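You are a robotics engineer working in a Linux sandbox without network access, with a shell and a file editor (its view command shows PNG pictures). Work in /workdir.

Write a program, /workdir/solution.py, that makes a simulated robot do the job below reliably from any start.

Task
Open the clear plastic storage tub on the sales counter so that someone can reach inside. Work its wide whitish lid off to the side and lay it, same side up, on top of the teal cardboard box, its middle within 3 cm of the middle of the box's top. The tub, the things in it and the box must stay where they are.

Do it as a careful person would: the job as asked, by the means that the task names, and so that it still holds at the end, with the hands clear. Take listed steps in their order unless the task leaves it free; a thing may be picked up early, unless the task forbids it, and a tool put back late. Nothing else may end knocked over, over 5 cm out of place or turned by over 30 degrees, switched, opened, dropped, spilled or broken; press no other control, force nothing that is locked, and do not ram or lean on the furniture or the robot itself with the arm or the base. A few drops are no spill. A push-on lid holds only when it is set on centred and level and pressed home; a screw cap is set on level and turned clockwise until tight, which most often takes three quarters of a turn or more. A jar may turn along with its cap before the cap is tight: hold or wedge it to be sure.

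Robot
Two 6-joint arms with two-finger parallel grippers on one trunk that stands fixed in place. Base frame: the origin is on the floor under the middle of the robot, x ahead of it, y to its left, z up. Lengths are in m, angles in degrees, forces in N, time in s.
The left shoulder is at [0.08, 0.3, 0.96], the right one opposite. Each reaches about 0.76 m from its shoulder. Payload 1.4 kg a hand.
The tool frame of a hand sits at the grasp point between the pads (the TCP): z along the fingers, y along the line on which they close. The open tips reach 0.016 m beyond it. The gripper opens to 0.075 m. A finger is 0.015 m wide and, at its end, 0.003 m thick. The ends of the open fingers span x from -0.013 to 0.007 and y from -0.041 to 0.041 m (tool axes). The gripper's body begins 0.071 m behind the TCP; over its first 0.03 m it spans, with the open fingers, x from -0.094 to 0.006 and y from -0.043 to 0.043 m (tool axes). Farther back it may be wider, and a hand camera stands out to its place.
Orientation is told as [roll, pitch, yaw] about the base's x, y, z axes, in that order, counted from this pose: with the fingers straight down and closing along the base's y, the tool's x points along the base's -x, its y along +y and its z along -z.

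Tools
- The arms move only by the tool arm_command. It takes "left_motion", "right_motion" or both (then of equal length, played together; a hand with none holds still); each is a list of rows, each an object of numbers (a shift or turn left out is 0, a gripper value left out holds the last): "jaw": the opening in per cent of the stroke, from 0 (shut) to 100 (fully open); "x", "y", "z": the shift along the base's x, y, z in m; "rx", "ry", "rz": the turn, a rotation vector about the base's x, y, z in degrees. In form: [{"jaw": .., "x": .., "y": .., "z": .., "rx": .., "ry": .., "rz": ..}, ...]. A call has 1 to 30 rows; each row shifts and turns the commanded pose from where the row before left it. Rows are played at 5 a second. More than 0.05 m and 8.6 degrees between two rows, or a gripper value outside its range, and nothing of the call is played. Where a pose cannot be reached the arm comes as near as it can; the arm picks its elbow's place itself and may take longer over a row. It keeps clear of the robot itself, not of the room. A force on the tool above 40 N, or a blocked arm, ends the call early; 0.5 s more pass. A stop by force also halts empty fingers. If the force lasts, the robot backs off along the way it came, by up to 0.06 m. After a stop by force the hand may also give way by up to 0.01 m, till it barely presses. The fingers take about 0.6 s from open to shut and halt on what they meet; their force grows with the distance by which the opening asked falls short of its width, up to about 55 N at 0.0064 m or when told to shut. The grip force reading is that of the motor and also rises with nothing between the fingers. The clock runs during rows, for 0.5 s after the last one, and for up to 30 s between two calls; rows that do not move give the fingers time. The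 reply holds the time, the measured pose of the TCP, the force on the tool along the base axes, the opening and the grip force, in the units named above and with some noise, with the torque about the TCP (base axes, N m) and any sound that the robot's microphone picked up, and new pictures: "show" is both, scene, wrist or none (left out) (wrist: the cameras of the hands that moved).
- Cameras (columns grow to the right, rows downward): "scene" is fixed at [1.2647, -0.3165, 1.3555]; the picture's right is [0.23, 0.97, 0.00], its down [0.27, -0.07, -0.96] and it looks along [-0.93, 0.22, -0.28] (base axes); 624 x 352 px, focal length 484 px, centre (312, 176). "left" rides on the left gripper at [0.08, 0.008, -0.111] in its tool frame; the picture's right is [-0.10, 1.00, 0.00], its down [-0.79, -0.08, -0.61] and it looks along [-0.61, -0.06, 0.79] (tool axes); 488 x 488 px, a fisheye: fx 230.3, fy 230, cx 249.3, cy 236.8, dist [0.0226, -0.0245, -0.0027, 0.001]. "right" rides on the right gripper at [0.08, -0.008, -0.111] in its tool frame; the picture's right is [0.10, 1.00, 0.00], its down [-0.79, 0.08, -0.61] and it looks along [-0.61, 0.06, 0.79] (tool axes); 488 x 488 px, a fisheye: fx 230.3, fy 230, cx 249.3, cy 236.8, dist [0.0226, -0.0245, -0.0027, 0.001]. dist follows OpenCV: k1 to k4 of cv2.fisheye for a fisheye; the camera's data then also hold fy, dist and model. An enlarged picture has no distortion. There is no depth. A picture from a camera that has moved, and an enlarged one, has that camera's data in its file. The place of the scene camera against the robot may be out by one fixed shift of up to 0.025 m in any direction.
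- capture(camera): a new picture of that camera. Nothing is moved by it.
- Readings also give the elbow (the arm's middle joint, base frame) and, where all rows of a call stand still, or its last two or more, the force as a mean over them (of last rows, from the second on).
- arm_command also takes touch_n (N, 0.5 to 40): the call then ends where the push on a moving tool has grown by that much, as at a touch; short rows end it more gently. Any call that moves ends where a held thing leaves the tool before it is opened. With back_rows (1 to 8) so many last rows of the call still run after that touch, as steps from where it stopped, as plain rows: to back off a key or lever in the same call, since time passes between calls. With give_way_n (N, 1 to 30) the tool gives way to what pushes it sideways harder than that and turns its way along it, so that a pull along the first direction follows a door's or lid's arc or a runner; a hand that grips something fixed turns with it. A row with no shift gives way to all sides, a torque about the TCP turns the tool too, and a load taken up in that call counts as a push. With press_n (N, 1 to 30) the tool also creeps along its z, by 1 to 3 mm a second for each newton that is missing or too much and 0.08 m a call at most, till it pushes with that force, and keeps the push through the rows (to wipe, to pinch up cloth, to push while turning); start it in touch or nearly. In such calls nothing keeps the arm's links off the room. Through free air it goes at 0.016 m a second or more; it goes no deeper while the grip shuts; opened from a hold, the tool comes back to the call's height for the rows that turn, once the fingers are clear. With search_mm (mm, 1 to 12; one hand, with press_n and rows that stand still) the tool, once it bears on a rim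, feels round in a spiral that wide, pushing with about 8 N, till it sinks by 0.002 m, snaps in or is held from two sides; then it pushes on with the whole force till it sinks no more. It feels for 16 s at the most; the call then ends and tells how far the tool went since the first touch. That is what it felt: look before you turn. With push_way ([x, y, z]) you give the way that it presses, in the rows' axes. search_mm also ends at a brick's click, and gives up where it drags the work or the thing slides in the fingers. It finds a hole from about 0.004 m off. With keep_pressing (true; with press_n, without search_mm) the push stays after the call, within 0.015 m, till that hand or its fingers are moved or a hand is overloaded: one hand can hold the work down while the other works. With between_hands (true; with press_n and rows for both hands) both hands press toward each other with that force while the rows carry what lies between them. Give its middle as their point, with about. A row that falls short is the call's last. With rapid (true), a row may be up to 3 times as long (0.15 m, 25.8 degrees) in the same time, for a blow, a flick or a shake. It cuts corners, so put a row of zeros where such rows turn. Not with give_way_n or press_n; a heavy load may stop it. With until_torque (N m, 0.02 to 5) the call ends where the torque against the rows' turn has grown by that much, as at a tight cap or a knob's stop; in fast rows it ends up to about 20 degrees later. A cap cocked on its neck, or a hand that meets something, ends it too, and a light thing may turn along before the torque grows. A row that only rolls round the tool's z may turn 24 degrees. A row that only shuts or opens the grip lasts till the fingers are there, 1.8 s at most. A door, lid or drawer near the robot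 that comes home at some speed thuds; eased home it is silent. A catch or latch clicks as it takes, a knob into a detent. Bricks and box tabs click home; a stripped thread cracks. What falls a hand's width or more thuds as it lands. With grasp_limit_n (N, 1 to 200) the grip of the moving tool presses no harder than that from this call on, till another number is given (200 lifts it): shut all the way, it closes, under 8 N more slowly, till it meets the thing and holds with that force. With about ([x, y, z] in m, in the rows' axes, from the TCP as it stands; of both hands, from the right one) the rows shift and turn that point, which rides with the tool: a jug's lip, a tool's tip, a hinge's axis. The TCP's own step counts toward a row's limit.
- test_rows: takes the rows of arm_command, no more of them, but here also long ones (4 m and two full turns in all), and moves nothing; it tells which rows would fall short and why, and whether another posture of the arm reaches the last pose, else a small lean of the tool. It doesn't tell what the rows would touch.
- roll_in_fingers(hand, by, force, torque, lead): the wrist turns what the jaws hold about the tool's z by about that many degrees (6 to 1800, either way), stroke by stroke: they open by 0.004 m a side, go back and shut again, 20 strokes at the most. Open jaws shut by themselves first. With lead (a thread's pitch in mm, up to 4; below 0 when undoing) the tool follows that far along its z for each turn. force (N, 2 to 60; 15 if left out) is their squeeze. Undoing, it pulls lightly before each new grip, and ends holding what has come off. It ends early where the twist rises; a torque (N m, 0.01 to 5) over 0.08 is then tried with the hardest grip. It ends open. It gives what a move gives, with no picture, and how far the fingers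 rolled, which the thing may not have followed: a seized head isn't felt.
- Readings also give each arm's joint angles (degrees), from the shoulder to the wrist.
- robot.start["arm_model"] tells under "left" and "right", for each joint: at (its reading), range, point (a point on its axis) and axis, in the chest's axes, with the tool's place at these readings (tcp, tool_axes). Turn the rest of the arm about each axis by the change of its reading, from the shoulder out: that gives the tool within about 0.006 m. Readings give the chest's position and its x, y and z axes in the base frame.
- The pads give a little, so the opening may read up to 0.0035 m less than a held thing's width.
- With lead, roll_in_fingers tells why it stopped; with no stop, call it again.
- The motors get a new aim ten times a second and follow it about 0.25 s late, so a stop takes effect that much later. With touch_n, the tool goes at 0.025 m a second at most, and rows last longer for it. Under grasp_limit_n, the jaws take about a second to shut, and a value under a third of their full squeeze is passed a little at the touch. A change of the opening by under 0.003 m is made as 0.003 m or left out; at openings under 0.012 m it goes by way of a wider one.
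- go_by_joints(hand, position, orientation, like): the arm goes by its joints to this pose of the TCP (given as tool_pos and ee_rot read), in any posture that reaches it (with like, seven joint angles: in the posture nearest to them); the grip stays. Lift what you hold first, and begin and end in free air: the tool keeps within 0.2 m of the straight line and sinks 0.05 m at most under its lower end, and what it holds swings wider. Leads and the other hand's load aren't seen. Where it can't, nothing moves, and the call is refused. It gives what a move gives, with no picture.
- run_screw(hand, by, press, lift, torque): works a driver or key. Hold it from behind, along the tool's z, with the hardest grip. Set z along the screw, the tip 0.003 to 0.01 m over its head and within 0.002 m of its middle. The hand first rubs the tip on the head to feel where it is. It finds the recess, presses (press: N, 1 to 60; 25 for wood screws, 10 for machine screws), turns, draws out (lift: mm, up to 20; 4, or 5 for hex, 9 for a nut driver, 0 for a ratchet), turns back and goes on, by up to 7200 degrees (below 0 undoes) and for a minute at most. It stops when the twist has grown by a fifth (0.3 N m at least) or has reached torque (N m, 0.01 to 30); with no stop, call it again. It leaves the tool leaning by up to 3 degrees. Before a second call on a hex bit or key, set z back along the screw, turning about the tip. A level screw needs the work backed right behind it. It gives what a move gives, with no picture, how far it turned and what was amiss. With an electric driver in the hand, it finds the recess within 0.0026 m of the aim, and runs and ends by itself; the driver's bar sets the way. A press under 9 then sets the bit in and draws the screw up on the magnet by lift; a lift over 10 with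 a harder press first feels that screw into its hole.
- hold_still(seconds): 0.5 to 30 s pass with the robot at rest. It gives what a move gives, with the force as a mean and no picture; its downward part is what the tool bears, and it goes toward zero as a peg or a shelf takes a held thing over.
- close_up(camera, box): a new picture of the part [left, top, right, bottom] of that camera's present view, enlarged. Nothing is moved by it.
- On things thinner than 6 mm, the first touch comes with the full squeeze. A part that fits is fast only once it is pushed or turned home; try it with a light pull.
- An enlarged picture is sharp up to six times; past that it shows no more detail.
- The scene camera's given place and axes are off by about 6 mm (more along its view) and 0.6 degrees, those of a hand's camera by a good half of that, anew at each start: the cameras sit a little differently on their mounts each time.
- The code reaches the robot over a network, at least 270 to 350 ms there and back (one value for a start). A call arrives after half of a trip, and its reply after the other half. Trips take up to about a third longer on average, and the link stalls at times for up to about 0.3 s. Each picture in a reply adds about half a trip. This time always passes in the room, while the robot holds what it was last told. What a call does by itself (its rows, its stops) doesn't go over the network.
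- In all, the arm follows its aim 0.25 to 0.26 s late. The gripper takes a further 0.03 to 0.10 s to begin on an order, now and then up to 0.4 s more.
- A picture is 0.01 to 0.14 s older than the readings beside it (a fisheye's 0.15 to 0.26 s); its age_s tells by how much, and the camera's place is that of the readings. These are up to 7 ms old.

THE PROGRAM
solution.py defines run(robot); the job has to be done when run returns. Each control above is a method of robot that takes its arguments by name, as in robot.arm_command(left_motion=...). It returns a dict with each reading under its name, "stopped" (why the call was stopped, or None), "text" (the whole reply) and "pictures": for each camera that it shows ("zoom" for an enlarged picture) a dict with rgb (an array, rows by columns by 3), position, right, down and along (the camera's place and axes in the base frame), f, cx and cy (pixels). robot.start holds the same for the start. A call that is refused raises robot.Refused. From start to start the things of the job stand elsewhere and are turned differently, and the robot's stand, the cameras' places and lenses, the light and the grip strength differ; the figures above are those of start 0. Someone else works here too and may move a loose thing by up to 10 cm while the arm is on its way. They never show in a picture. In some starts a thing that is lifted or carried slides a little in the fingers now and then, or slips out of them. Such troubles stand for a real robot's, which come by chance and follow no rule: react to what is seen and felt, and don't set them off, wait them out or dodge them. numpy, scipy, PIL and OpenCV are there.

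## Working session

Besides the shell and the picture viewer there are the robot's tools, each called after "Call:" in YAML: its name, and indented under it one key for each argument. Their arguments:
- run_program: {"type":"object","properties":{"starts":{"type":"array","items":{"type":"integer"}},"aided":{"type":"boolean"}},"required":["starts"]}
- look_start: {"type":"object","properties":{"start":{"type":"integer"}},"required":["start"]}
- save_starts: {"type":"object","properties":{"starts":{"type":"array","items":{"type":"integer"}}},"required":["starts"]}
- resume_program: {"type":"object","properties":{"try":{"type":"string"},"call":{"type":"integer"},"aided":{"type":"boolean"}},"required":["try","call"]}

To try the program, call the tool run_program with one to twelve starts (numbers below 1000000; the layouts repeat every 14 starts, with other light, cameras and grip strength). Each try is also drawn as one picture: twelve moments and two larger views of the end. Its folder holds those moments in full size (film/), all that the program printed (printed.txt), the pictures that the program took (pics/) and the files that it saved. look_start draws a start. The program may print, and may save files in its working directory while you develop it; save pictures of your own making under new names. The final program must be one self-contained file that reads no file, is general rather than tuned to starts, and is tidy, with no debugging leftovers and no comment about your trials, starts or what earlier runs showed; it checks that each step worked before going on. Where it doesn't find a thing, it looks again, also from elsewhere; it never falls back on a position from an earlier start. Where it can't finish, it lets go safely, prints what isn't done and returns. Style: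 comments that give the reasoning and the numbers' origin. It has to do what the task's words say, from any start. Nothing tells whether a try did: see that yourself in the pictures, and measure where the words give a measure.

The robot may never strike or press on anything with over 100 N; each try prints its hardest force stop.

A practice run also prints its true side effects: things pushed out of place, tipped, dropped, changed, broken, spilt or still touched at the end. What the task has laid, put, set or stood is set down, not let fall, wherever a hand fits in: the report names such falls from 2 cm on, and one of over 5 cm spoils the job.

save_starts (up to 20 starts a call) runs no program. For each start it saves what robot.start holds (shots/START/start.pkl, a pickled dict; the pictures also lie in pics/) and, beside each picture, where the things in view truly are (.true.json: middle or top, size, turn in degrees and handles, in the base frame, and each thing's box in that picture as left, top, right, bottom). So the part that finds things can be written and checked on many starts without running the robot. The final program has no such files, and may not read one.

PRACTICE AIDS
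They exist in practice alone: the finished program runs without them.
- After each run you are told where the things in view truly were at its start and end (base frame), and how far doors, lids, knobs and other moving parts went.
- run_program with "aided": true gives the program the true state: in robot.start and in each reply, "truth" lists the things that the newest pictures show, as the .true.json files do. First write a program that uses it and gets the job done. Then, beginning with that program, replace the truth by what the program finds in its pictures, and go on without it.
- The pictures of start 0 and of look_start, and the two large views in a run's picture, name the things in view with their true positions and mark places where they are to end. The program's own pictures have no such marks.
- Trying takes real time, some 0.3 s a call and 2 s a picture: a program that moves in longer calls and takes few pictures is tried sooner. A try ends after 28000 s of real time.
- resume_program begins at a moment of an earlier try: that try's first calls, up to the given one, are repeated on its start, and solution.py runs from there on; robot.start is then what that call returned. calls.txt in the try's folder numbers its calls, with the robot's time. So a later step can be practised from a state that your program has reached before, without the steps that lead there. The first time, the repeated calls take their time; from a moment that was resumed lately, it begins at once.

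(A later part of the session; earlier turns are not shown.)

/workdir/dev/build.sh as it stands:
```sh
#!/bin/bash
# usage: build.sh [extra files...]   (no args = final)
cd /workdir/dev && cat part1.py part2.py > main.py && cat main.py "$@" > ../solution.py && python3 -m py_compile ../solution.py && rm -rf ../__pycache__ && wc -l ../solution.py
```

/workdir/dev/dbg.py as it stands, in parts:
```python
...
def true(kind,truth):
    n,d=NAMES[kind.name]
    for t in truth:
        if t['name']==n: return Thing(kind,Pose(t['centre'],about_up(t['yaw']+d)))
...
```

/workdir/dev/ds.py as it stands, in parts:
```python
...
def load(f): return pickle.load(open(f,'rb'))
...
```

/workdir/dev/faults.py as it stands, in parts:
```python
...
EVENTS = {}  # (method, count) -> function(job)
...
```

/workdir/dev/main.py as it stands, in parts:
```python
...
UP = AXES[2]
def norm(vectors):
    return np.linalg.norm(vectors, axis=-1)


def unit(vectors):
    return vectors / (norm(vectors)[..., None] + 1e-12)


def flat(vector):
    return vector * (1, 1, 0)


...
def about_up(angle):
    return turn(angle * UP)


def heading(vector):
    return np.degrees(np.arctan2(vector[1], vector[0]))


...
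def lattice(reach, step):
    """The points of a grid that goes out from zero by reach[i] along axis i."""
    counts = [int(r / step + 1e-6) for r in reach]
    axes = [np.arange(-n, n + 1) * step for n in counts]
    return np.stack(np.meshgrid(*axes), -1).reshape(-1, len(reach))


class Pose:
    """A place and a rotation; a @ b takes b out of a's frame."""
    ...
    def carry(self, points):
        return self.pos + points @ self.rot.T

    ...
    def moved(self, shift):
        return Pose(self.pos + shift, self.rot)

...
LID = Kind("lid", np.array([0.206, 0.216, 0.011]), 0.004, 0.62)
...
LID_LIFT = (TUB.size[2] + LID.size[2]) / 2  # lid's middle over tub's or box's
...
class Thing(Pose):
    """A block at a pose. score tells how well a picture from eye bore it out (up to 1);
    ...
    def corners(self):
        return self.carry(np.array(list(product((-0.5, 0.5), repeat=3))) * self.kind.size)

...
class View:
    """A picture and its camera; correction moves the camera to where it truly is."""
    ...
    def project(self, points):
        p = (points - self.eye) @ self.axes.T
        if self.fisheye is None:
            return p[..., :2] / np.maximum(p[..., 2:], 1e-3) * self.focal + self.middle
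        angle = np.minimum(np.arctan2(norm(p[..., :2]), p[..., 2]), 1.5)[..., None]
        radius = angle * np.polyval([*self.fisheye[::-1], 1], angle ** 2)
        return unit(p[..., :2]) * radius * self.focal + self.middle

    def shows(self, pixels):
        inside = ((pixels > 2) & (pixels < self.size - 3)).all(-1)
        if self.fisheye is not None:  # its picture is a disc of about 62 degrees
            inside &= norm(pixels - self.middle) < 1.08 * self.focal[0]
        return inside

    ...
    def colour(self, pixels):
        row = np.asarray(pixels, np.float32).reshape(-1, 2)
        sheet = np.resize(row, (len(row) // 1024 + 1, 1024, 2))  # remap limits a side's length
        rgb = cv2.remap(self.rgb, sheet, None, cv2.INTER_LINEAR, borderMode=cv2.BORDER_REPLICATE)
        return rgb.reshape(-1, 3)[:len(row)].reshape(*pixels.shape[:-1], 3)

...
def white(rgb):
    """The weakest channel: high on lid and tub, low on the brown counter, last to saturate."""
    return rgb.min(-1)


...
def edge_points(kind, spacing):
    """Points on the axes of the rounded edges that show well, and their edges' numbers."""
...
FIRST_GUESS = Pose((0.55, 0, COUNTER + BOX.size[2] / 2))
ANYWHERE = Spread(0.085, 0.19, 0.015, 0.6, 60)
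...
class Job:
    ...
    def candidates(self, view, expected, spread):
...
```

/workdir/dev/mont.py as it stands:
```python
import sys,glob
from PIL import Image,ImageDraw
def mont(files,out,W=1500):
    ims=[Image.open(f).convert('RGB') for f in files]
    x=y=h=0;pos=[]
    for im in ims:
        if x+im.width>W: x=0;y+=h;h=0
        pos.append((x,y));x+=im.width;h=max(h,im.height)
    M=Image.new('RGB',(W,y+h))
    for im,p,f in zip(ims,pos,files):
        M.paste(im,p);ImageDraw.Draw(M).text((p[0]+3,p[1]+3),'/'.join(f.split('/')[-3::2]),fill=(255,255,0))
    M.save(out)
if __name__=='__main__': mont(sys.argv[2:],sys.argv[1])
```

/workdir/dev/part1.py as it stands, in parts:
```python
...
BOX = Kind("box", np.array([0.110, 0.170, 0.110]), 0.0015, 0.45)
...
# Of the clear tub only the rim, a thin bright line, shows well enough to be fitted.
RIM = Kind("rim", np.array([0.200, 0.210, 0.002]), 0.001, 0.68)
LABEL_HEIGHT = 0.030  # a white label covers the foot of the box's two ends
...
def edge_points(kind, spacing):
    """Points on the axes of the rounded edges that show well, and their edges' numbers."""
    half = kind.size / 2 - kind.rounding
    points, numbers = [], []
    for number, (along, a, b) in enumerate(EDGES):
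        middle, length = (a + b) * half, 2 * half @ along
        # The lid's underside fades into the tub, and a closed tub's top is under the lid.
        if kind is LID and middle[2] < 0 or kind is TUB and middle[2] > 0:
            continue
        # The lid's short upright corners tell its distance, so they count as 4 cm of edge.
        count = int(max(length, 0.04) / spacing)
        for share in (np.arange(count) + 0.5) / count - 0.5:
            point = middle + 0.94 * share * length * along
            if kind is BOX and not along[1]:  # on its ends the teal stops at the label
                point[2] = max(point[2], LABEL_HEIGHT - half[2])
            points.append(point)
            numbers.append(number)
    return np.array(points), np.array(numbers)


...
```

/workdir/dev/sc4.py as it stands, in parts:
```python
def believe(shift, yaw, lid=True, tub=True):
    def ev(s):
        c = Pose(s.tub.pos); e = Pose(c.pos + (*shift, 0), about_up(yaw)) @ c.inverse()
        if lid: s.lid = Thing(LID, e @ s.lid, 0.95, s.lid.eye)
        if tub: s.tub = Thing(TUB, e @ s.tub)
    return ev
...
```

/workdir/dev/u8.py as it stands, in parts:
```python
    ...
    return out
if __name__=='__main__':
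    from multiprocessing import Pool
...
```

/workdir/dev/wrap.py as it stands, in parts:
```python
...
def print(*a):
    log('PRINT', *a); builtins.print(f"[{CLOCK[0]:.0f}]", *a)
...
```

```bash
kill -- -$(cat /tmp/bash_jobs.1000/e9f96e771c0e/pid) 2>/dev/null; cd /workdir/dev; python3 - <<'E'
p1=open('part1.py').read()
def rep(s,a,b):
    assert s.count(a)==1,(s.count(a),a)
    return s.replace(a,b)
p1=rep(p1,'0.001, 0.68)','0.001, 0.72)')
p1=rep(p1,'''            if kind is BOX and not along[1]:''','''            if kind is RIM and (half - np.abs(point))[:2].max() < 0.013:  # its corners are round
                continue
            if kind is BOX and not along[1]:''')
open('part1.py','w').write(p1)
E
cat >> sc4.py <<'E'
def scenario(n):
    if n in (3, 6, 13, 12): print('O only the lid moved'); EVENTS['look_around', 2] = closed_belief
    if n in (11, 5): print('P2 open tub moved'); EVENTS['lift_lid', 1] = believe((-0.06, 0.0), 0, lid=False)
E
./build.sh wrap.py faults.py sc4.py
```

```text
1257 ../solution.py
```

Call:
run_program:
  starts: [4203,4205,4206,4211,4212]
  aided: true

```text
start 4203: the program ran to its end; ended at 125 s after 68 calls; force stops 0; side effects: none; picture: runs/028_start4203/film.png
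truly, at the start (base frame, m): storage tub lid middle [0.55, 0.15, 1.035], turned -90.0 degrees; quiz game box middle [0.556, -0.137, 0.975], turned 93.0 degrees; calculator middle [0.49, 0.41, 0.93], turned -85.0 degrees; clear storage tub middle [0.55, 0.15, 0.975], turned -90.0 degrees; bandana middle [0.481, -0.691, 0.92], its own corners [[0.336, -0.544, 0.921], [0.333, -0.825, 0.921], [0.617, -0.833, 0.921], [0.62, -0.551, 0.921]], 100% lying open; till cash drawer middle [0.345, 0.7, 0.956], slid to 0.0 (shut 0.0, open 0.3)
truly, at the end (base frame, m): storage tub lid middle [0.55, -0.138, 1.035], turned -70.0 degrees; quiz game box middle [0.556, -0.137, 0.975], turned 93.0 degrees; calculator middle [0.49, 0.41, 0.93], turned -85.0 degrees; wooden block middle [0.533, 0.188, 0.979], turned -92.0 degrees; wooden block middle [0.531, 0.157, 0.979], turned -92.0 degrees; desk sign middle [0.592, 0.167, 0.988], turned -95.0 degrees; bandana middle [0.481, -0.691, 0.92], its own corners [[0.336, -0.544, 0.921], [0.333, -0.825, 0.921], [0.617, -0.833, 0.921], [0.62, -0.551, 0.921]], 100% lying open; card stack middle [0.55, 0.17, 0.945], turned -90.0 degrees; clear storage tub middle [0.55, 0.15, 0.975], turned -90.0 degrees
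truly, parts that move: till cash drawer slides from 0 (shut) to 300 (open) mm: 0 at the start, 0 to 0 on the way, 0 at the end
[0] O only the lid moved
[42] FAULT at look_around 2
[122] Done: the lid lies on the box, 6 mm from its middle.

start 4205: the program ran to its end; ended at 124 s after 69 calls; force stops 0; side effects: none; picture: runs/028_start4205/film.png
truly, at the start (base frame, m): storage tub lid middle [0.6, 0.2, 1.035], turned -90.0 degrees; quiz game box middle [0.603, -0.039, 0.975], turned -165.0 degrees; calculator middle [0.539, 0.46, 0.93], turned -85.0 degrees; clear storage tub middle [0.6, 0.2, 0.975], turned -90.0 degrees; bandana middle [0.531, -0.641, 0.92], its own corners [[0.386, -0.494, 0.921], [0.383, -0.775, 0.921], [0.667, -0.783, 0.921], [0.67, -0.501, 0.921]], 100% lying open
truly, at the end (base frame, m): storage tub lid middle [0.602, -0.04, 1.035], turned -96.0 degrees; quiz game box middle [0.603, -0.039, 0.975], turned -165.0 degrees; wooden block middle [0.583, 0.238, 0.979], turned -92.0 degrees; calculator middle [0.539, 0.46, 0.93], turned -85.0 degrees; wooden block middle [0.581, 0.207, 0.979], turned -92.0 degrees; bandana middle [0.531, -0.641, 0.92], its own corners [[0.386, -0.494, 0.921], [0.383, -0.775, 0.921], [0.667, -0.783, 0.921], [0.67, -0.501, 0.921]], 100% lying open; desk sign middle [0.642, 0.217, 0.988], turned -95.0 degrees; clear storage tub middle [0.6, 0.2, 0.975], turned -90.0 degrees; card stack middle [0.6, 0.22, 0.945], turned -90.0 degrees
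[0] P2 open tub moved
[73] FAULT at lift_lid 1
[77] tub CHANGED [0.53   0.184  0.9753] [0.5887 0.1851 0.9725] 0.4
[120] Done: the lid lies on the box, 2 mm from its middle.

start 4206: the program ran to its end; ended at 124 s after 68 calls; force stops 0; side effects: none; picture: runs/028_start4206/film.png
truly, at the start (base frame, m): storage tub lid middle [0.55, 0.25, 1.035], turned -90.0 degrees; quiz game box middle [0.609, -0.239, 0.975], turned 34.0 degrees; calculator middle [0.45, 0.439, 0.93], turned -85.0 degrees; clear storage tub middle [0.55, 0.25, 0.975], turned -90.0 degrees; bandana middle [0.481, -0.591, 0.92], its own corners [[0.336, -0.444, 0.921], [0.333, -0.725, 0.921], [0.617, -0.733, 0.921], [0.62, -0.451, 0.921]], 100% lying open
truly, at the end (base frame, m): storage tub lid middle [0.61, -0.242, 1.035], turned -96.0 degrees; quiz game box middle [0.609, -0.239, 0.975], turned 34.0 degrees; wooden block middle [0.533, 0.288, 0.979], turned -92.0 degrees; wooden block middle [0.531, 0.257, 0.979], turned -92.0 degrees; calculator middle [0.45, 0.439, 0.93], turned -85.0 degrees; bandana middle [0.481, -0.591, 0.92], its own corners [[0.336, -0.444, 0.921], [0.333, -0.725, 0.921], [0.617, -0.733, 0.921], [0.62, -0.451, 0.921]], 100% lying open; desk sign middle [0.592, 0.267, 0.988], turned -95.0 degrees; clear storage tub middle [0.55, 0.25, 0.975], turned -90.0 degrees; card stack middle [0.55, 0.27, 0.945], turned -90.0 degrees; note block middle [0.55, 0.185, 0.949], turned -90.0 degrees
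[0] O only the lid moved
[40] FAULT at look_around 2
[121] Done: the lid lies on the box, 2 mm from its middle.

start 4211: the program ran to its end; ended at 130 s after 68 calls; force stops 0; side effects: none; picture: runs/028_start4211/film.png
truly, at the start (base frame, m): storage tub lid middle [0.55, 0.15, 1.035], turned -90.0 degrees; quiz game box middle [0.445, -0.103, 0.975], turned -93.0 degrees; calculator middle [0.39, 0.41, 0.93], turned -85.0 degrees; clear storage tub middle [0.55, 0.15, 0.975], turned -90.0 degrees; bandana middle [0.481, -0.691, 0.92], its own corners [[0.336, -0.544, 0.921], [0.333, -0.825, 0.921], [0.617, -0.833, 0.921], [0.62, -0.551, 0.921]], 100% lying open; till cash drawer middle [0.345, 0.7, 0.956], slid to 0.0 (shut 0.0, open 0.3)
truly, at the end (base frame, m): storage tub lid middle [0.442, -0.109, 1.035], turned -65.0 degrees; quiz game box middle [0.445, -0.103, 0.975], turned -93.0 degrees; calculator middle [0.39, 0.41, 0.93], turned -85.0 degrees; wooden block middle [0.533, 0.188, 0.979], turned -92.0 degrees; wooden block middle [0.531, 0.157, 0.979], turned -92.0 degrees; desk sign middle [0.592, 0.167, 0.988], turned -95.0 degrees; card stack middle [0.55, 0.17, 0.945], turned -90.0 degrees; clear storage tub middle [0.55, 0.15, 0.975], turned -90.0 degrees; bandana middle [0.481, -0.691, 0.92], its own corners [[0.336, -0.544, 0.921], [0.333, -0.825, 0.921], [0.617, -0.833, 0.921], [0.62, -0.551, 0.921]], 100% lying open
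truly, parts that move: till cash drawer slides from 0 (shut) to 300 (open) mm: 0 at the start, 0 to 0 on the way, 0 at the end; till cash key slides from 0 (shut) to 2 (open) mm: -0 at the start, -0 to -0 on the way, -0 at the end
[0] P2 open tub moved
[80] FAULT at lift_lid 1
[123] tub CHANGED [0.485  0.1261 0.9773] [0.5496 0.1242 0.9793] 0.1
[123] Done: the lid lies on the box, 7 mm from its middle.

start 4212: the program ran to its end; ended at 127 s after 70 calls; force stops 0; side effects: none; picture: runs/028_start4212/film.png
truly, at the start (base frame, m): storage tub lid middle [0.55, 0.2, 1.035], turned -90.0 degrees; quiz game box middle [0.587, -0.07, 0.975], turned 161.0 degrees; calculator middle [0.372, 0.46, 0.93], turned -85.0 degrees; clear storage tub middle [0.55, 0.2, 0.975], turned -90.0 degrees; bandana middle [0.481, -0.641, 0.92], its own corners [[0.336, -0.494, 0.921], [0.333, -0.775, 0.921], [0.617, -0.783, 0.921], [0.62, -0.501, 0.921]], 100% lying open
truly, at the end (base frame, m): storage tub lid middle [0.585, -0.071, 1.035], turned -125.0 degrees; quiz game box middle [0.587, -0.07, 0.975], turned 161.0 degrees; wooden block middle [0.533, 0.238, 0.979], turned -92.0 degrees; calculator middle [0.372, 0.46, 0.93], turned -85.0 degrees; wooden block middle [0.531, 0.207, 0.979], turned -92.0 degrees; desk sign middle [0.592, 0.217, 0.988], turned -95.0 degrees; bandana middle [0.481, -0.641, 0.92], its own corners [[0.336, -0.494, 0.921], [0.333, -0.775, 0.921], [0.617, -0.783, 0.921], [0.62, -0.501, 0.921]], 100% lying open; clear storage tub middle [0.55, 0.2, 0.975], turned -90.0 degrees
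[0] O only the lid moved
[44] FAULT at look_around 2
[123] Done: the lid lies on the box, 3 mm from its middle.
```

Call:
save_starts:
  starts: [6000,6001,6002,6003,6004,6005,6006,6007,6008,6009,6010,6011,6012,6013,6014,6015,6016,6017,6018,6019]

```text
shots/6000: start.pkl, pics/000_scene.true.json, pics/000_right.true.json, pics/000_left.true.json
shots/6001: start.pkl, pics/000_scene.true.json, pics/000_right.true.json, pics/000_left.true.json
shots/6002: start.pkl, pics/000_scene.true.json, pics/000_right.true.json, pics/000_left.true.json
shots/6003: start.pkl, pics/000_scene.true.json, pics/000_right.true.json, pics/000_left.true.json
shots/6004: start.pkl, pics/000_scene.true.json, pics/000_right.true.json, pics/000_left.true.json
shots/6005: start.pkl, pics/000_scene.true.json, pics/000_right.true.json, pics/000_left.true.json
shots/6006: start.pkl, pics/000_scene.true.json, pics/000_right.true.json, pics/000_left.true.json
shots/6007: start.pkl, pics/000_scene.true.json, pics/000_right.true.json, pics/000_left.true.json
shots/6008: start.pkl, pics/000_scene.true.json, pics/000_right.true.json, pics/000_left.true.json
shots/6009: start.pkl, pics/000_scene.true.json, pics/000_right.true.json, pics/000_left.true.json
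shots/6010: start.pkl, pics/000_scene.true.json, pics/000_right.true.json, pics/000_left.true.json
shots/6011: start.pkl, pics/000_scene.true.json, pics/000_right.true.json, pics/000_left.true.json
shots/6012: start.pkl, pics/000_scene.true.json, pics/000_right.true.json, pics/000_left.true.json
shots/6013: start.pkl, pics/000_scene.true.json, pics/000_right.true.json, pics/000_left.true.json
shots/6014: start.pkl, pics/000_scene.true.json, pics/000_right.true.json, pics/000_left.true.json
shots/6015: start.pkl, pics/000_scene.true.json, pics/000_right.true.json, pics/000_left.true.json
shots/6016: start.pkl, pics/000_scene.true.json, pics/000_right.true.json, pics/000_left.true.json
shots/6017: start.pkl, pics/000_scene.true.json, pics/000_right.true.json, pics/000_left.true.json
shots/6018: start.pkl, pics/000_scene.true.json, pics/000_right.true.json, pics/000_left.true.json
shots/6019: start.pkl, pics/000_scene.true.json, pics/000_right.true.json, pics/000_left.true.json
```

```bash
cd /workdir; ls shots | wc -l; ls shots/6000 shots/6000/pics; df -h . | tail -1
```

```text
100
shots/6000:
pics
start.pkl

shots/6000/pics:
000_left.json
000_left.png
000_left.true.json
000_right.json
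000_right.png
000_right.true.json
000_scene.json
000_scene.png
000_scene.true.json
/dev/vda        252G  5.4G   76G   7% /
```

Call:
save_starts:
  starts: [6020,6021,6022,6023,6024,6025,6026,6027,6028,6029,6030,6031,6032,6033,6034,6035,6036,6037,6038,6039]

```text
shots/6020: start.pkl, pics/000_scene.true.json, pics/000_right.true.json, pics/000_left.true.json
shots/6021: start.pkl, pics/000_scene.true.json, pics/000_right.true.json, pics/000_left.true.json
shots/6022: start.pkl, pics/000_scene.true.json, pics/000_right.true.json, pics/000_left.true.json
shots/6023: start.pkl, pics/000_scene.true.json, pics/000_right.true.json, pics/000_left.true.json
shots/6024: start.pkl, pics/000_scene.true.json, pics/000_right.true.json, pics/000_left.true.json
shots/6025: start.pkl, pics/000_scene.true.json, pics/000_right.true.json, pics/000_left.true.json
shots/6026: start.pkl, pics/000_scene.true.json, pics/000_right.true.json, pics/000_left.true.json
shots/6027: start.pkl, pics/000_scene.true.json, pics/000_right.true.json, pics/000_left.true.json
shots/6028: start.pkl, pics/000_scene.true.json, pics/000_right.true.json, pics/000_left.true.json
shots/6029: start.pkl, pics/000_scene.true.json, pics/000_right.true.json, pics/000_left.true.json
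shots/6030: start.pkl, pics/000_scene.true.json, pics/000_right.true.json, pics/000_left.true.json
shots/6031: start.pkl, pics/000_scene.true.json, pics/000_right.true.json, pics/000_left.true.json
shots/6032: start.pkl, pics/000_scene.true.json, pics/000_right.true.json, pics/000_left.true.json
shots/6033: start.pkl, pics/000_scene.true.json, pics/000_right.true.json, pics/000_left.true.json
shots/6034: start.pkl, pics/000_scene.true.json, pics/000_right.true.json, pics/000_left.true.json
shots/6035: start.pkl, pics/000_scene.true.json, pics/000_right.true.json, pics/000_left.true.json
shots/6036: start.pkl, pics/000_scene.true.json, pics/000_right.true.json, pics/000_left.true.json
shots/6037: start.pkl, pics/000_scene.true.json, pics/000_right.true.json, pics/000_left.true.json
shots/6038: start.pkl, pics/000_scene.true.json, pics/000_right.true.json, pics/000_left.true.json
shots/6039: start.pkl, pics/000_scene.true.json, pics/000_right.true.json, pics/000_left.true.json
```

Call:
save_starts:
  starts: [6040,6041,6042,6043,6044,6045,6046,6047,6048,6049,6050,6051,6052,6053,6054,6055,6056,6057,6058,6059]

```text
shots/6040: start.pkl, pics/000_scene.true.json, pics/000_right.true.json, pics/000_left.true.json
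shots/6041: start.pkl, pics/000_scene.true.json, pics/000_right.true.json, pics/000_left.true.json
shots/6042: start.pkl, pics/000_scene.true.json, pics/000_right.true.json, pics/000_left.true.json
shots/6043: start.pkl, pics/000_scene.true.json, pics/000_right.true.json, pics/000_left.true.json
shots/6044: start.pkl, pics/000_scene.true.json, pics/000_right.true.json, pics/000_left.true.json
shots/6045: start.pkl, pics/000_scene.true.json, pics/000_right.true.json, pics/000_left.true.json
shots/6046: start.pkl, pics/000_scene.true.json, pics/000_right.true.json, pics/000_left.true.json
shots/6047: start.pkl, pics/000_scene.true.json, pics/000_right.true.json, pics/000_left.true.json
shots/6048: start.pkl, pics/000_scene.true.json, pics/000_right.true.json, pics/000_left.true.json
shots/6049: start.pkl, pics/000_scene.true.json, pics/000_right.true.json, pics/000_left.true.json
shots/6050: start.pkl, pics/000_scene.true.json, pics/000_right.true.json, pics/000_left.true.json
shots/6051: start.pkl, pics/000_scene.true.json, pics/000_right.true.json, pics/000_left.true.json
shots/6052: start.pkl, pics/000_scene.true.json, pics/000_right.true.json, pics/000_left.true.json
shots/6053: start.pkl, pics/000_scene.true.json, pics/000_right.true.json, pics/000_left.true.json
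shots/6054: start.pkl, pics/000_scene.true.json, pics/000_right.true.json, pics/000_left.true.json
shots/6055: start.pkl, pics/000_scene.true.json, pics/000_right.true.json, pics/000_left.true.json
shots/6056: start.pkl, pics/000_scene.true.json, pics/000_right.true.json, pics/000_left.true.json
shots/6057: start.pkl, pics/000_scene.true.json, pics/000_right.true.json, pics/000_left.true.json
shots/6058: start.pkl, pics/000_scene.true.json, pics/000_right.true.json, pics/000_left.true.json
shots/6059: start.pkl, pics/000_scene.true.json, pics/000_right.true.json, pics/000_left.true.json
```

Call:
save_starts:
  starts: [6060,6061,6062,6063,6064,6065,6066,6067,6068,6069,6070,6071,6072,6073,6074,6075,6076,6077,6078,6079]

```text
shots/6060: start.pkl, pics/000_scene.true.json, pics/000_right.true.json, pics/000_left.true.json
shots/6061: start.pkl, pics/000_scene.true.json, pics/000_right.true.json, pics/000_left.true.json
shots/6062: start.pkl, pics/000_scene.true.json, pics/000_right.true.json, pics/000_left.true.json
shots/6063: start.pkl, pics/000_scene.true.json, pics/000_right.true.json, pics/000_left.true.json
shots/6064: start.pkl, pics/000_scene.true.json, pics/000_right.true.json, pics/000_left.true.json
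shots/6065: start.pkl, pics/000_scene.true.json, pics/000_right.true.json, pics/000_left.true.json
shots/6066: start.pkl, pics/000_scene.true.json, pics/000_right.true.json, pics/000_left.true.json
shots/6067: start.pkl, pics/000_scene.true.json, pics/000_right.true.json, pics/000_left.true.json
shots/6068: start.pkl, pics/000_scene.true.json, pics/000_right.true.json, pics/000_left.true.json
shots/6069: start.pkl, pics/000_scene.true.json, pics/000_right.true.json, pics/000_left.true.json
shots/6070: start.pkl, pics/000_scene.true.json, pics/000_right.true.json, pics/000_left.true.json
shots/6071: start.pkl, pics/000_scene.true.json, pics/000_right.true.json, pics/000_left.true.json
shots/6072: start.pkl, pics/000_scene.true.json, pics/000_right.true.json, pics/000_left.true.json
shots/6073: start.pkl, pics/000_scene.true.json, pics/000_right.true.json, pics/000_left.true.json
shots/6074: start.pkl, pics/000_scene.true.json, pics/000_right.true.json, pics/000_left.true.json
shots/6075: start.pkl, pics/000_scene.true.json, pics/000_right.true.json, pics/000_left.true.json
shots/6076: start.pkl, pics/000_scene.true.json, pics/000_right.true.json, pics/000_left.true.json
shots/6077: start.pkl, pics/000_scene.true.json, pics/000_right.true.json, pics/000_left.true.json
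shots/6078: start.pkl, pics/000_scene.true.json, pics/000_right.true.json, pics/000_left.true.json
shots/6079: start.pkl, pics/000_scene.true.json, pics/000_right.true.json, pics/000_left.true.json
```

Call:
save_starts:
  starts: [6080,6081,6082,6083,6084,6085,6086,6087,6088,6089,6090,6091,6092,6093,6094,6095,6096,6097,6098,6099]

```text
shots/6080: start.pkl, pics/000_scene.true.json, pics/000_right.true.json, pics/000_left.true.json
shots/6081: start.pkl, pics/000_scene.true.json, pics/000_right.true.json, pics/000_left.true.json
shots/6082: start.pkl, pics/000_scene.true.json, pics/000_right.true.json, pics/000_left.true.json
shots/6083: start.pkl, pics/000_scene.true.json, pics/000_right.true.json, pics/000_left.true.json
shots/6084: start.pkl, pics/000_scene.true.json, pics/000_right.true.json, pics/000_left.true.json
shots/6085: start.pkl, pics/000_scene.true.json, pics/000_right.true.json, pics/000_left.true.json
shots/6086: start.pkl, pics/000_scene.true.json, pics/000_right.true.json, pics/000_left.true.json
shots/6087: start.pkl, pics/000_scene.true.json, pics/000_right.true.json, pics/000_left.true.json
shots/6088: start.pkl, pics/000_scene.true.json, pics/000_right.true.json, pics/000_left.true.json
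shots/6089: start.pkl, pics/000_scene.true.json, pics/000_right.true.json, pics/000_left.true.json
shots/6090: start.pkl, pics/000_scene.true.json, pics/000_right.true.json, pics/000_left.true.json
shots/6091: start.pkl, pics/000_scene.true.json, pics/000_right.true.json, pics/000_left.true.json
shots/6092: start.pkl, pics/000_scene.true.json, pics/000_right.true.json, pics/000_left.true.json
shots/6093: start.pkl, pics/000_scene.true.json, pics/000_right.true.json, pics/000_left.true.json
shots/6094: start.pkl, pics/000_scene.true.json, pics/000_right.true.json, pics/000_left.true.json
shots/6095: start.pkl, pics/000_scene.true.json, pics/000_right.true.json, pics/000_left.true.json
shots/6096: start.pkl, pics/000_scene.true.json, pics/000_right.true.json, pics/000_left.true.json
shots/6097: start.pkl, pics/000_scene.true.json, pics/000_right.true.json, pics/000_left.true.json
shots/6098: start.pkl, pics/000_scene.true.json, pics/000_right.true.json, pics/000_left.true.json
shots/6099: start.pkl, pics/000_scene.true.json, pics/000_right.true.json, pics/000_left.true.json
```

Call:
save_starts:
  starts: [6100,6101,6102,6103,6104,6105,6106,6107,6108,6109,6110,6111,6112,6113,6114,6115,6116,6117,6118,6119]

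```text
shots/6100: start.pkl, pics/000_scene.true.json, pics/000_right.true.json, pics/000_left.true.json
shots/6101: start.pkl, pics/000_scene.true.json, pics/000_right.true.json, pics/000_left.true.json
shots/6102: start.pkl, pics/000_scene.true.json, pics/000_right.true.json, pics/000_left.true.json
shots/6103: start.pkl, pics/000_scene.true.json, pics/000_right.true.json, pics/000_left.true.json
shots/6104: start.pkl, pics/000_scene.true.json, pics/000_right.true.json, pics/000_left.true.json
shots/6105: start.pkl, pics/000_scene.true.json, pics/000_right.true.json, pics/000_left.true.json
shots/6106: start.pkl, pics/000_scene.true.json, pics/000_right.true.json, pics/000_left.true.json
shots/6107: start.pkl, pics/000_scene.true.json, pics/000_right.true.json, pics/000_left.true.json
shots/6108: start.pkl, pics/000_scene.true.json, pics/000_right.true.json, pics/000_left.true.json
shots/6109: start.pkl, pics/000_scene.true.json, pics/000_right.true.json, pics/000_left.true.json
shots/6110: start.pkl, pics/000_scene.true.json, pics/000_right.true.json, pics/000_left.true.json
shots/6111: start.pkl, pics/000_scene.true.json, pics/000_right.true.json, pics/000_left.true.json
shots/6112: start.pkl, pics/000_scene.true.json, pics/000_right.true.json, pics/000_left.true.json
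shots/6113: start.pkl, pics/000_scene.true.json, pics/000_right.true.json, pics/000_left.true.json
shots/6114: start.pkl, pics/000_scene.true.json, pics/000_right.true.json, pics/000_left.true.json
shots/6115: start.pkl, pics/000_scene.true.json, pics/000_right.true.json, pics/000_left.true.json
shots/6116: start.pkl, pics/000_scene.true.json, pics/000_right.true.json, pics/000_left.true.json
shots/6117: start.pkl, pics/000_scene.true.json, pics/000_right.true.json, pics/000_left.true.json
shots/6118: start.pkl, pics/000_scene.true.json, pics/000_right.true.json, pics/000_left.true.json
shots/6119: start.pkl, pics/000_scene.true.json, pics/000_right.true.json, pics/000_left.true.json
```

Call:
save_starts:
  starts: [6120,6121,6122,6123,6124,6125,6126,6127,6128,6129,6130,6131,6132,6133,6134,6135,6136,6137,6138,6139]

```text
shots/6120: start.pkl, pics/000_scene.true.json, pics/000_right.true.json, pics/000_left.true.json
shots/6121: start.pkl, pics/000_scene.true.json, pics/000_right.true.json, pics/000_left.true.json
shots/6122: start.pkl, pics/000_scene.true.json, pics/000_right.true.json, pics/000_left.true.json
shots/6123: start.pkl, pics/000_scene.true.json, pics/000_right.true.json, pics/000_left.true.json
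shots/6124: start.pkl, pics/000_scene.true.json, pics/000_right.true.json, pics/000_left.true.json
shots/6125: start.pkl, pics/000_scene.true.json, pics/000_right.true.json, pics/000_left.true.json
shots/6126: start.pkl, pics/000_scene.true.json, pics/000_right.true.json, pics/000_left.true.json
shots/6127: start.pkl, pics/000_scene.true.json, pics/000_right.true.json, pics/000_left.true.json
shots/6128: start.pkl, pics/000_scene.true.json, pics/000_right.true.json, pics/000_left.true.json
shots/6129: start.pkl, pics/000_scene.true.json, pics/000_right.true.json, pics/000_left.true.json
shots/6130: start.pkl, pics/000_scene.true.json, pics/000_right.true.json, pics/000_left.true.json
shots/6131: start.pkl, pics/000_scene.true.json, pics/000_right.true.json, pics/000_left.true.json
shots/6132: start.pkl, pics/000_scene.true.json, pics/000_right.true.json, pics/000_left.true.json
shots/6133: start.pkl, pics/000_scene.true.json, pics/000_right.true.json, pics/000_left.true.json
shots/6134: start.pkl, pics/000_scene.true.json, pics/000_right.true.json, pics/000_left.true.json
shots/6135: start.pkl, pics/000_scene.true.json, pics/000_right.true.json, pics/000_left.true.json
shots/6136: start.pkl, pics/000_scene.true.json, pics/000_right.true.json, pics/000_left.true.json
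shots/6137: start.pkl, pics/000_scene.true.json, pics/000_right.true.json, pics/000_left.true.json
shots/6138: start.pkl, pics/000_scene.true.json, pics/000_right.true.json, pics/000_left.true.json
shots/6139: start.pkl, pics/000_scene.true.json, pics/000_right.true.json, pics/000_left.true.json
```

```bash
cd /workdir; cd dev; cat part1.py part2.py > main.py; cd ..; cat > dev/u9.py <<'E'
import sys, pickle, glob, json, numpy as np
sys.path.insert(0,'dev')
from main import *
np.set_printoptions(precision=2,suppress=True,linewidth=200)
class R: pass
def one(n):
    r=R(); r.start=pickle.load(open(f'shots/{n}/start.pkl','rb'))
    T=json.load(open(f'shots/{n}/pics/000_scene.true.json')); T=T if isinstance(T,list) else T['things']
    T={t['name']:t for t in T}
    j=Job(r); v=j.scene
    box=j.candidates(v,Thing(BOX,FIRST_GUESS),ANYWHERE)[0]; j.box=box
    lid=j.candidates(v,Thing(LID,FIRST_GUESS.moved(LID_LIFT*UP)),ANYWHERE)[0]
    tl=np.array(T.get('storage tub lid',{'centre':[0,0,0]})['centre']); tb=np.array(T.get('quiz game box',{'centre':[0,0,0]})['centre'])
    def inview(th): return v.shows(v.project(th.carry(edge_points(th.kind,0.01)[0]))).mean()
    held=Thing(LID,Pose(box.pos+(LID_LIFT+0.065)*UP))
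    el=np.degrees(np.arcsin(unit(v.eye-lid.pos)[2]))
    top=white(v.colour(v.project(lid.pos[None])))[0]
    return dict(n=n,bs=box.score,ls=lid.score,be=norm(box.pos-tb),le=norm(lid.pos-tl),rel=norm(flat(box.pos-tb-lid.pos+tl)),lv=inview(lid),bv=inview(box),hv=inview(held),el=el,az=heading(v.eye-lid.pos),dist=norm(v.eye-lid.pos),top=top,mean=v.rgb.mean())
if __name__=='__main__':
    from multiprocessing import Pool
    with Pool(2) as p: O=p.map(one,range(6000,6140))
    pickle.dump(O,open('dev/survey.pkl','wb'))
    for k,sg in (('bs',1),('ls',1),('be',-1),('le',-1),('rel',-1),('lv',1),('bv',1),('hv',1),('el',1),('el',-1),('az',1),('az',-1),('dist',1),('dist',-1),('top',1),('mean',1),('mean',-1)):
        print(k,' '.join(f"{o['n']}:{o[k]:.3g}" for o in sorted(O,key=lambda o:sg*o[k])[:6]))
E
time OMP_NUM_THREADS=1 python3 dev/u9.py
```

```text
bs 6123:0.133 6050:0.151 6098:0.23 6125:0.54 6099:0.609 6017:0.632
ls 6136:0.878 6103:0.882 6028:0.889 6007:0.892 6002:0.909 6130:0.911
be 6123:0.105 6050:0.0804 6098:0.0727 6075:0.0302 6024:0.0298 6116:0.0298
le 6072:0.0479 6103:0.0364 6075:0.0342 6015:0.0327 6136:0.0307 6110:0.0292
rel 6123:0.104 6098:0.0844 6050:0.0775 6072:0.0481 6103:0.0269 6135:0.0195
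lv 6046:0.915 6080:0.936 6126:0.957 6000:1 6001:1 6002:1
bv 6123:0.903 6022:0.979 6054:0.979 6052:0.986 6096:0.986 6012:0.993
hv 6000:1 6001:1 6002:1 6003:1 6004:1 6005:1
el 6020:12 6085:12 6132:12.9 6072:13 6023:13.4 6089:13.6
el 6046:38.9 6126:37.8 6053:37.1 6106:36.5 6004:35.2 6129:34.9
az 6113:-98.7 6054:-95.6 6093:-95.5 6060:-92.5 6035:-87.7 6072:-79.6
az 6106:93.3 6116:61.7 6098:60.6 6099:53 6125:50.5 6123:49.3
dist 6123:0.611 6116:0.632 6125:0.641 6017:0.655 6080:0.657 6109:0.66
dist 6095:1.39 6054:1.22 6060:1.15 6096:1.15 6072:1.14 6113:1.13
top 6009:176 6106:177 6116:188 6088:193 6079:195 6033:197
mean 6106:86.7 6009:86.9 6008:93.1 6043:94.6 6093:95.3 6085:95.6
mean 6132:130 6113:130 6071:129 6119:129 6060:127 6096:126
real	6m25.866s
user	12m7.120s
sys	0m20.948s
```

```bash
cd /workdir; python3 dev/mont.py pics/m_hard.png $(for n in 6123 6050 6098 6125 6072 6106 6099 6113; do echo shots/$n/pics/000_scene.png; done)
```

```text
(no output)
```

View /workdir/pics/m_hard.png

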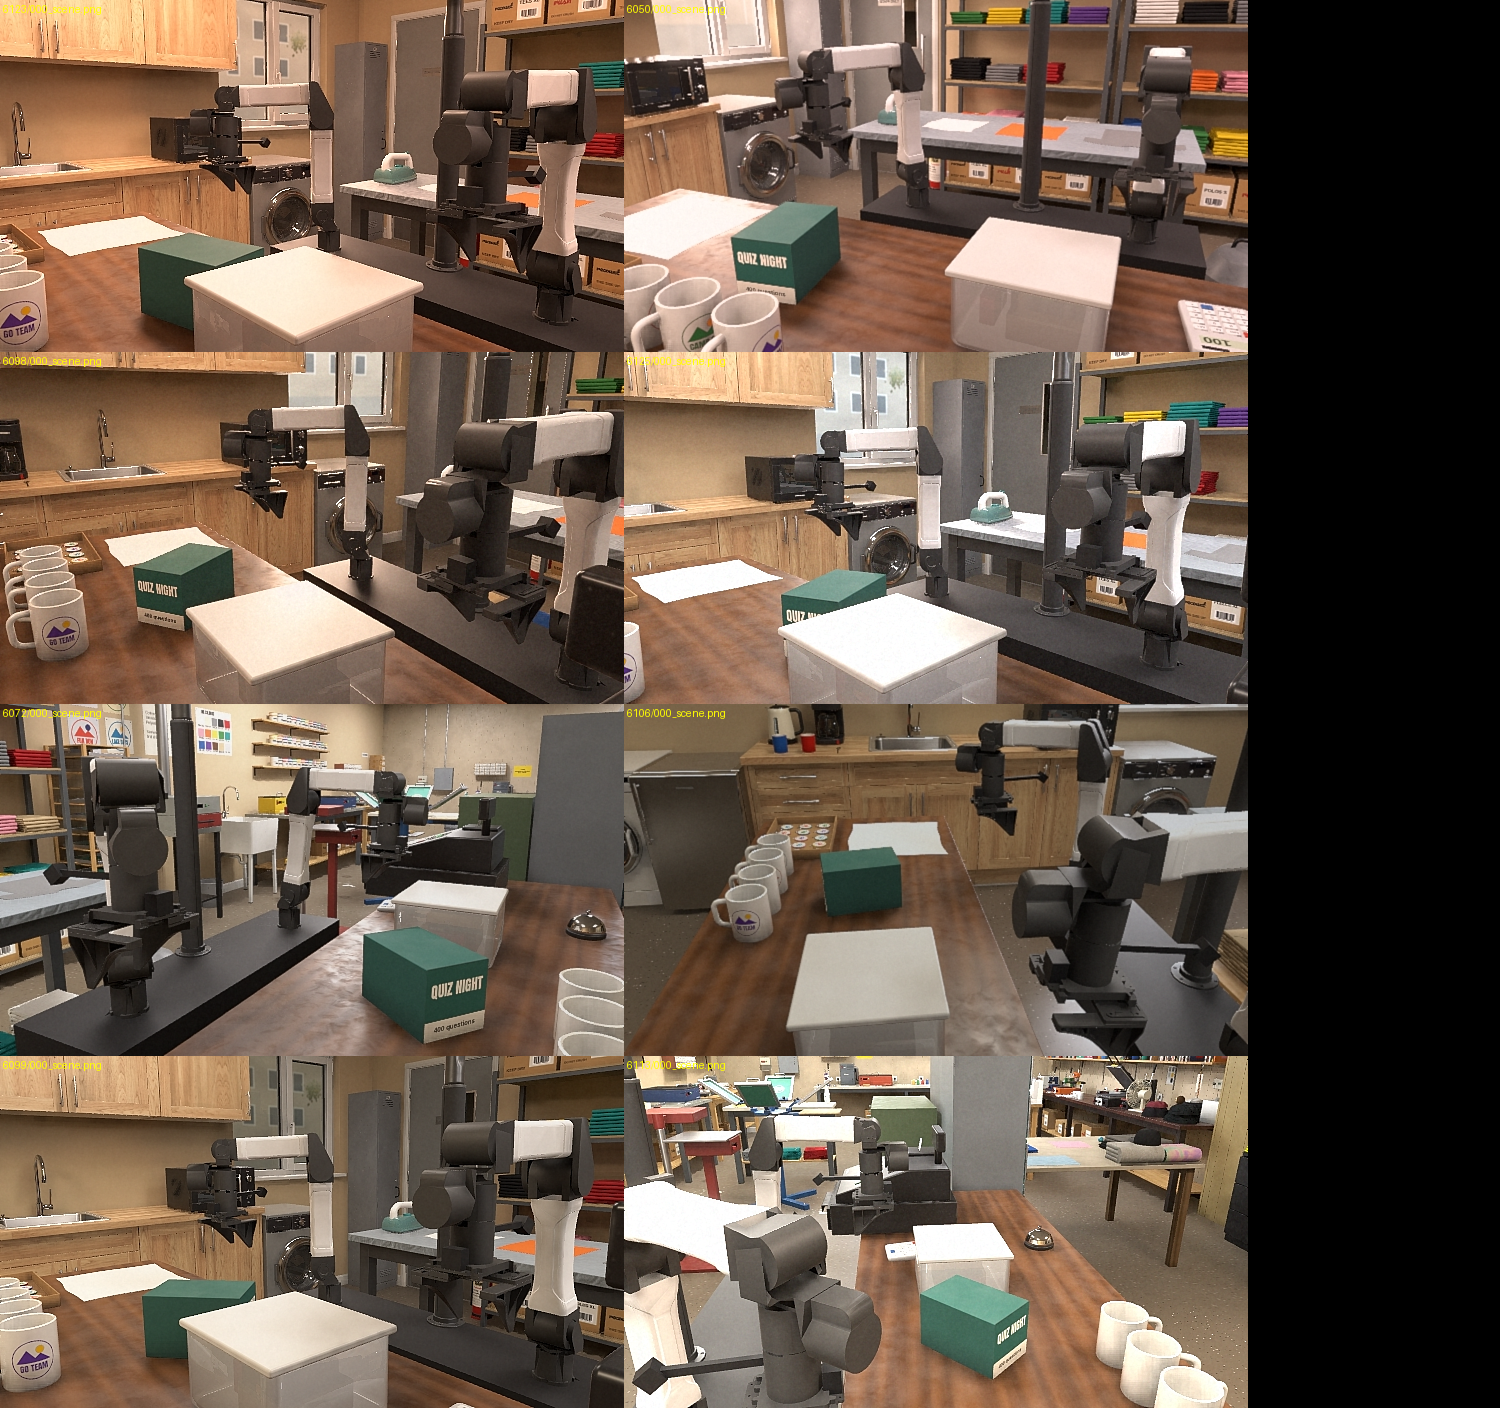

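```bash
cd /workdir; cat > dev/u10.py <<'E'
import sys, pickle, glob, json, os, numpy as np
sys.path.insert(0,'dev')
from main import *
np.set_printoptions(precision=2,suppress=True,linewidth=200)
rows=[]
for d in sorted(glob.glob('shots/*')):
    n=int(d.split('/')[1]); st=pickle.load(open(d+'/start.pkl','rb')); v=View(st['pictures']['scene'])
    T=json.load(open(d+'/pics/000_scene.true.json')); T=T if isinstance(T,list) else T['things']
    T={t['name']:t for t in T}
    if 'quiz game box' not in T: print('no box',n); continue
    l,t,r,b=T['quiz game box']['box']
    px=v.rgb[t:b,l:r].reshape(-1,3)
    lead=(px[:,1]-px[:,0])/(px[:,1]+px[:,0]+12)
    sel=px[lead>np.percentile(lead,55)]
    c=np.median(sel,0)
    al=v.rgb.reshape(-1,3); w=white(al); 
    br=al[(w>np.percentile(w,90))&(al.max(1)<250)].mean(0)
    rows.append((n,c,np.median(lead[lead>np.percentile(lead,55)]),c[2]/c[1],al.mean(0),br))
rows.sort(key=lambda r:r[2])
for r in rows[:14]+rows[len(rows)//2:len(rows)//2+2]+rows[-3:]:
    g=r[1]/r[5]*r[5].mean(); m=r[1]/r[4]*r[4].mean()
    print(r[0],r[1].round(),'lead %.2f b/g %.2f'%r[2:4],'mean',r[4].round(),'bright',r[5].round(),'lead wb %.2f %.2f'%((g[1]-g[0])/(g[1]+g[0]+12),(m[1]-m[0])/(m[1]+m[0]+12)))
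for k in (4,5):
    G=np.array([r[1]/r[k]*r[k].mean() for r in rows]); print(np.percentile((G[:,1]-G[:,0])/(G[:,1]+G[:,0]+12),[0,2,10,50,90,100]),np.percentile(G[:,2]/G[:,1],[0,2,50,98,100]))
print(np.percentile([r[2] for r in rows],[0,2,10,50,90,100]),np.percentile([r[3] for r in rows],[0,2,50,98,100]))
E
python3 dev/u10.py
```

```text
6123 [46. 57. 42.] lead 0.08 b/g 0.75 mean [140. 107.  83.] bright [227. 194. 173.] lead wb 0.16 0.21
6116 [106. 130. 105.] lead 0.10 b/g 0.80 mean [136. 104.  81.] bright [236. 204. 180.] lead wb 0.17 0.22
6017 [69. 83. 71.] lead 0.11 b/g 0.86 mean [119. 106.  92.] bright [213. 212. 207.] lead wb 0.08 0.13
6125 [125. 160. 147.] lead 0.12 b/g 0.92 mean [141. 124. 110.] bright [234. 230. 227.] lead wb 0.13 0.18
41 [60. 78. 62.] lead 0.12 b/g 0.79 mean [139. 108.  87.] bright [237. 209. 192.] lead wb 0.18 0.23
79 [66. 96. 74.] lead 0.14 b/g 0.77 mean [139. 113.  91.] bright [228. 212. 197.] lead wb 0.20 0.26
6098 [41. 58. 46.] lead 0.14 b/g 0.79 mean [121.  97.  78.] bright [219. 202. 185.] lead wb 0.19 0.25
6002 [61. 92. 69.] lead 0.14 b/g 0.75 mean [133. 111.  89.] bright [230. 213. 190.] lead wb 0.23 0.27
6001 [53. 80. 62.] lead 0.14 b/g 0.77 mean [137. 114.  92.] bright [238. 224. 207.] lead wb 0.22 0.27
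7 [43. 63. 49.] lead 0.15 b/g 0.79 mean [130. 108.  91.] bright [228. 218. 207.] lead wb 0.18 0.24
6090 [42. 58. 45.] lead 0.15 b/g 0.78 mean [130. 105.  84.] bright [230. 207. 187.] lead wb 0.19 0.24
6050 [49. 77. 64.] lead 0.15 b/g 0.84 mean [139. 114. 100.] bright [242. 220. 210.] lead wb 0.25 0.29
6006 [54. 79. 63.] lead 0.15 b/g 0.80 mean [116.  95.  78.] bright [218. 200. 184.] lead wb 0.21 0.26
53 [53. 74. 62.] lead 0.15 b/g 0.83 mean [128. 110.  91.] bright [223. 212. 197.] lead wb 0.18 0.22
3 [46. 71. 60.] lead 0.19 b/g 0.84 mean [115. 101.  86.] bright [221. 219. 209.] lead wb 0.20 0.25
6029 [54. 82. 67.] lead 0.19 b/g 0.82 mean [121. 105.  89.] bright [233. 224. 208.] lead wb 0.21 0.25
6092 [51. 94. 83.] lead 0.26 b/g 0.88 mean [116. 109.  98.] bright [212. 215. 210.] lead wb 0.27 0.30
6027 [48. 91. 82.] lead 0.28 b/g 0.90 mean [116. 114. 106.] bright [209. 219. 219.] lead wb 0.26 0.29
6051 [45. 88. 77.] lead 0.30 b/g 0.88 mean [114. 113. 103.] bright [209. 221. 217.] lead wb 0.28 0.30
[0.13 0.21 0.23 0.25 0.28 0.3 ] [0.92 0.93 0.97 1.03 1.04]
[0.08 0.17 0.18 0.21 0.24 0.28] [0.81 0.83 0.87 0.93 0.95]
[0.08 0.12 0.16 0.19 0.22 0.3 ] [0.68 0.76 0.83 0.9  0.93]
```

```bash
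cd /workdir; cat > dev/u11.py <<'E'
import sys, pickle, glob, json, os, numpy as np
sys.path.insert(0,'dev')
from main import *
np.set_printoptions(precision=2,suppress=True,linewidth=200)
rows=[]
def load(n):
    st=pickle.load(open(f'shots/{n}/start.pkl','rb'))
    T=json.load(open(f'shots/{n}/pics/000_scene.true.json')); T=T if isinstance(T,list) else T['things']
    return st,{t['name']:t for t in T}
if __name__=='__main__':
  for d in sorted(glob.glob('shots/*')):
    n=int(d.split('/')[1]); st,T=load(n); v=View(st['pictures']['scene'])
    l,t,r,b=T['quiz game box']['box']
    # top face: a patch a little under the upper end of the box's frame
    bx=Thing(BOX,Pose(T['quiz game box']['centre'],about_up(T['quiz game box']['yaw'])))
    c=v.project(bx.corners()); off=np.array([(l+r)/2,t])-np.array([(c[:,0].min()+c[:,0].max())/2,c[:,1].min()])
    top=v.project(bx.carry(np.c_[0.02*lattice((1,1),1),np.full(9,0.055)]))+off
    c=np.median(v.colour(top),0)
    al=v.rgb.reshape(-1,3); w=white(al); br=al[(w>np.percentile(w,90))&(al.max(1)<250)].mean(0)
    L=lambda g:(g[1]-g[0])/(g[1]+g[0]+12)
    rows.append((n,c,L(c),L(c/br*br.mean()),L(c/al.mean(0)*al.mean()),al.mean(0)))
  rows.sort(key=lambda r:r[2])
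  for r in rows[:14]: print(r[0],r[1].round(),np.array(r[2:5]),r[5].round())
  for k in (2,3,4): print(np.percentile([r[k] for r in rows],[0,1,5,25,50,90,100]))
E
python3 dev/u11.py
```

```text
6123 [139. 142. 118.] [0.01 0.08 0.14] [140. 107.  83.]
6098 [110. 126. 103.] [0.06 0.1  0.17] [121.  97.  78.]
6050 [122. 144. 131.] [0.08 0.12 0.17] [139. 114. 100.]
6116 [109. 132. 107.] [0.09 0.16 0.21] [136. 104.  81.]
22 [127. 154. 139.] [0.09 0.12 0.18] [125. 104.  87.]
6090 [121. 148. 124.] [0.1  0.15 0.2 ] [130. 105.  84.]
6066 [120. 148. 127.] [0.1  0.13 0.17] [129. 111.  91.]
6017 [119. 147. 132.] [0.1  0.1  0.15] [119. 106.  92.]
23 [ 99. 123.  98.] [0.1  0.15 0.19] [126. 105.  84.]
41 [110. 136. 112.] [0.1  0.16 0.22] [139. 108.  87.]
6108 [113. 140. 121.] [0.1  0.13 0.18] [131. 111.  95.]
7 [102. 127. 107.] [0.11 0.13 0.19] [130. 108.  91.]
6015 [116. 147. 120.] [0.11 0.14 0.19] [140. 118.  94.]
6001 [118. 150. 127.] [0.11 0.14 0.2 ] [137. 114.  92.]
[0.01 0.08 0.11 0.14 0.16 0.18 0.23]
[0.08 0.1  0.14 0.16 0.18 0.19 0.21]
[0.14 0.17 0.19 0.21 0.22 0.24 0.26]
```

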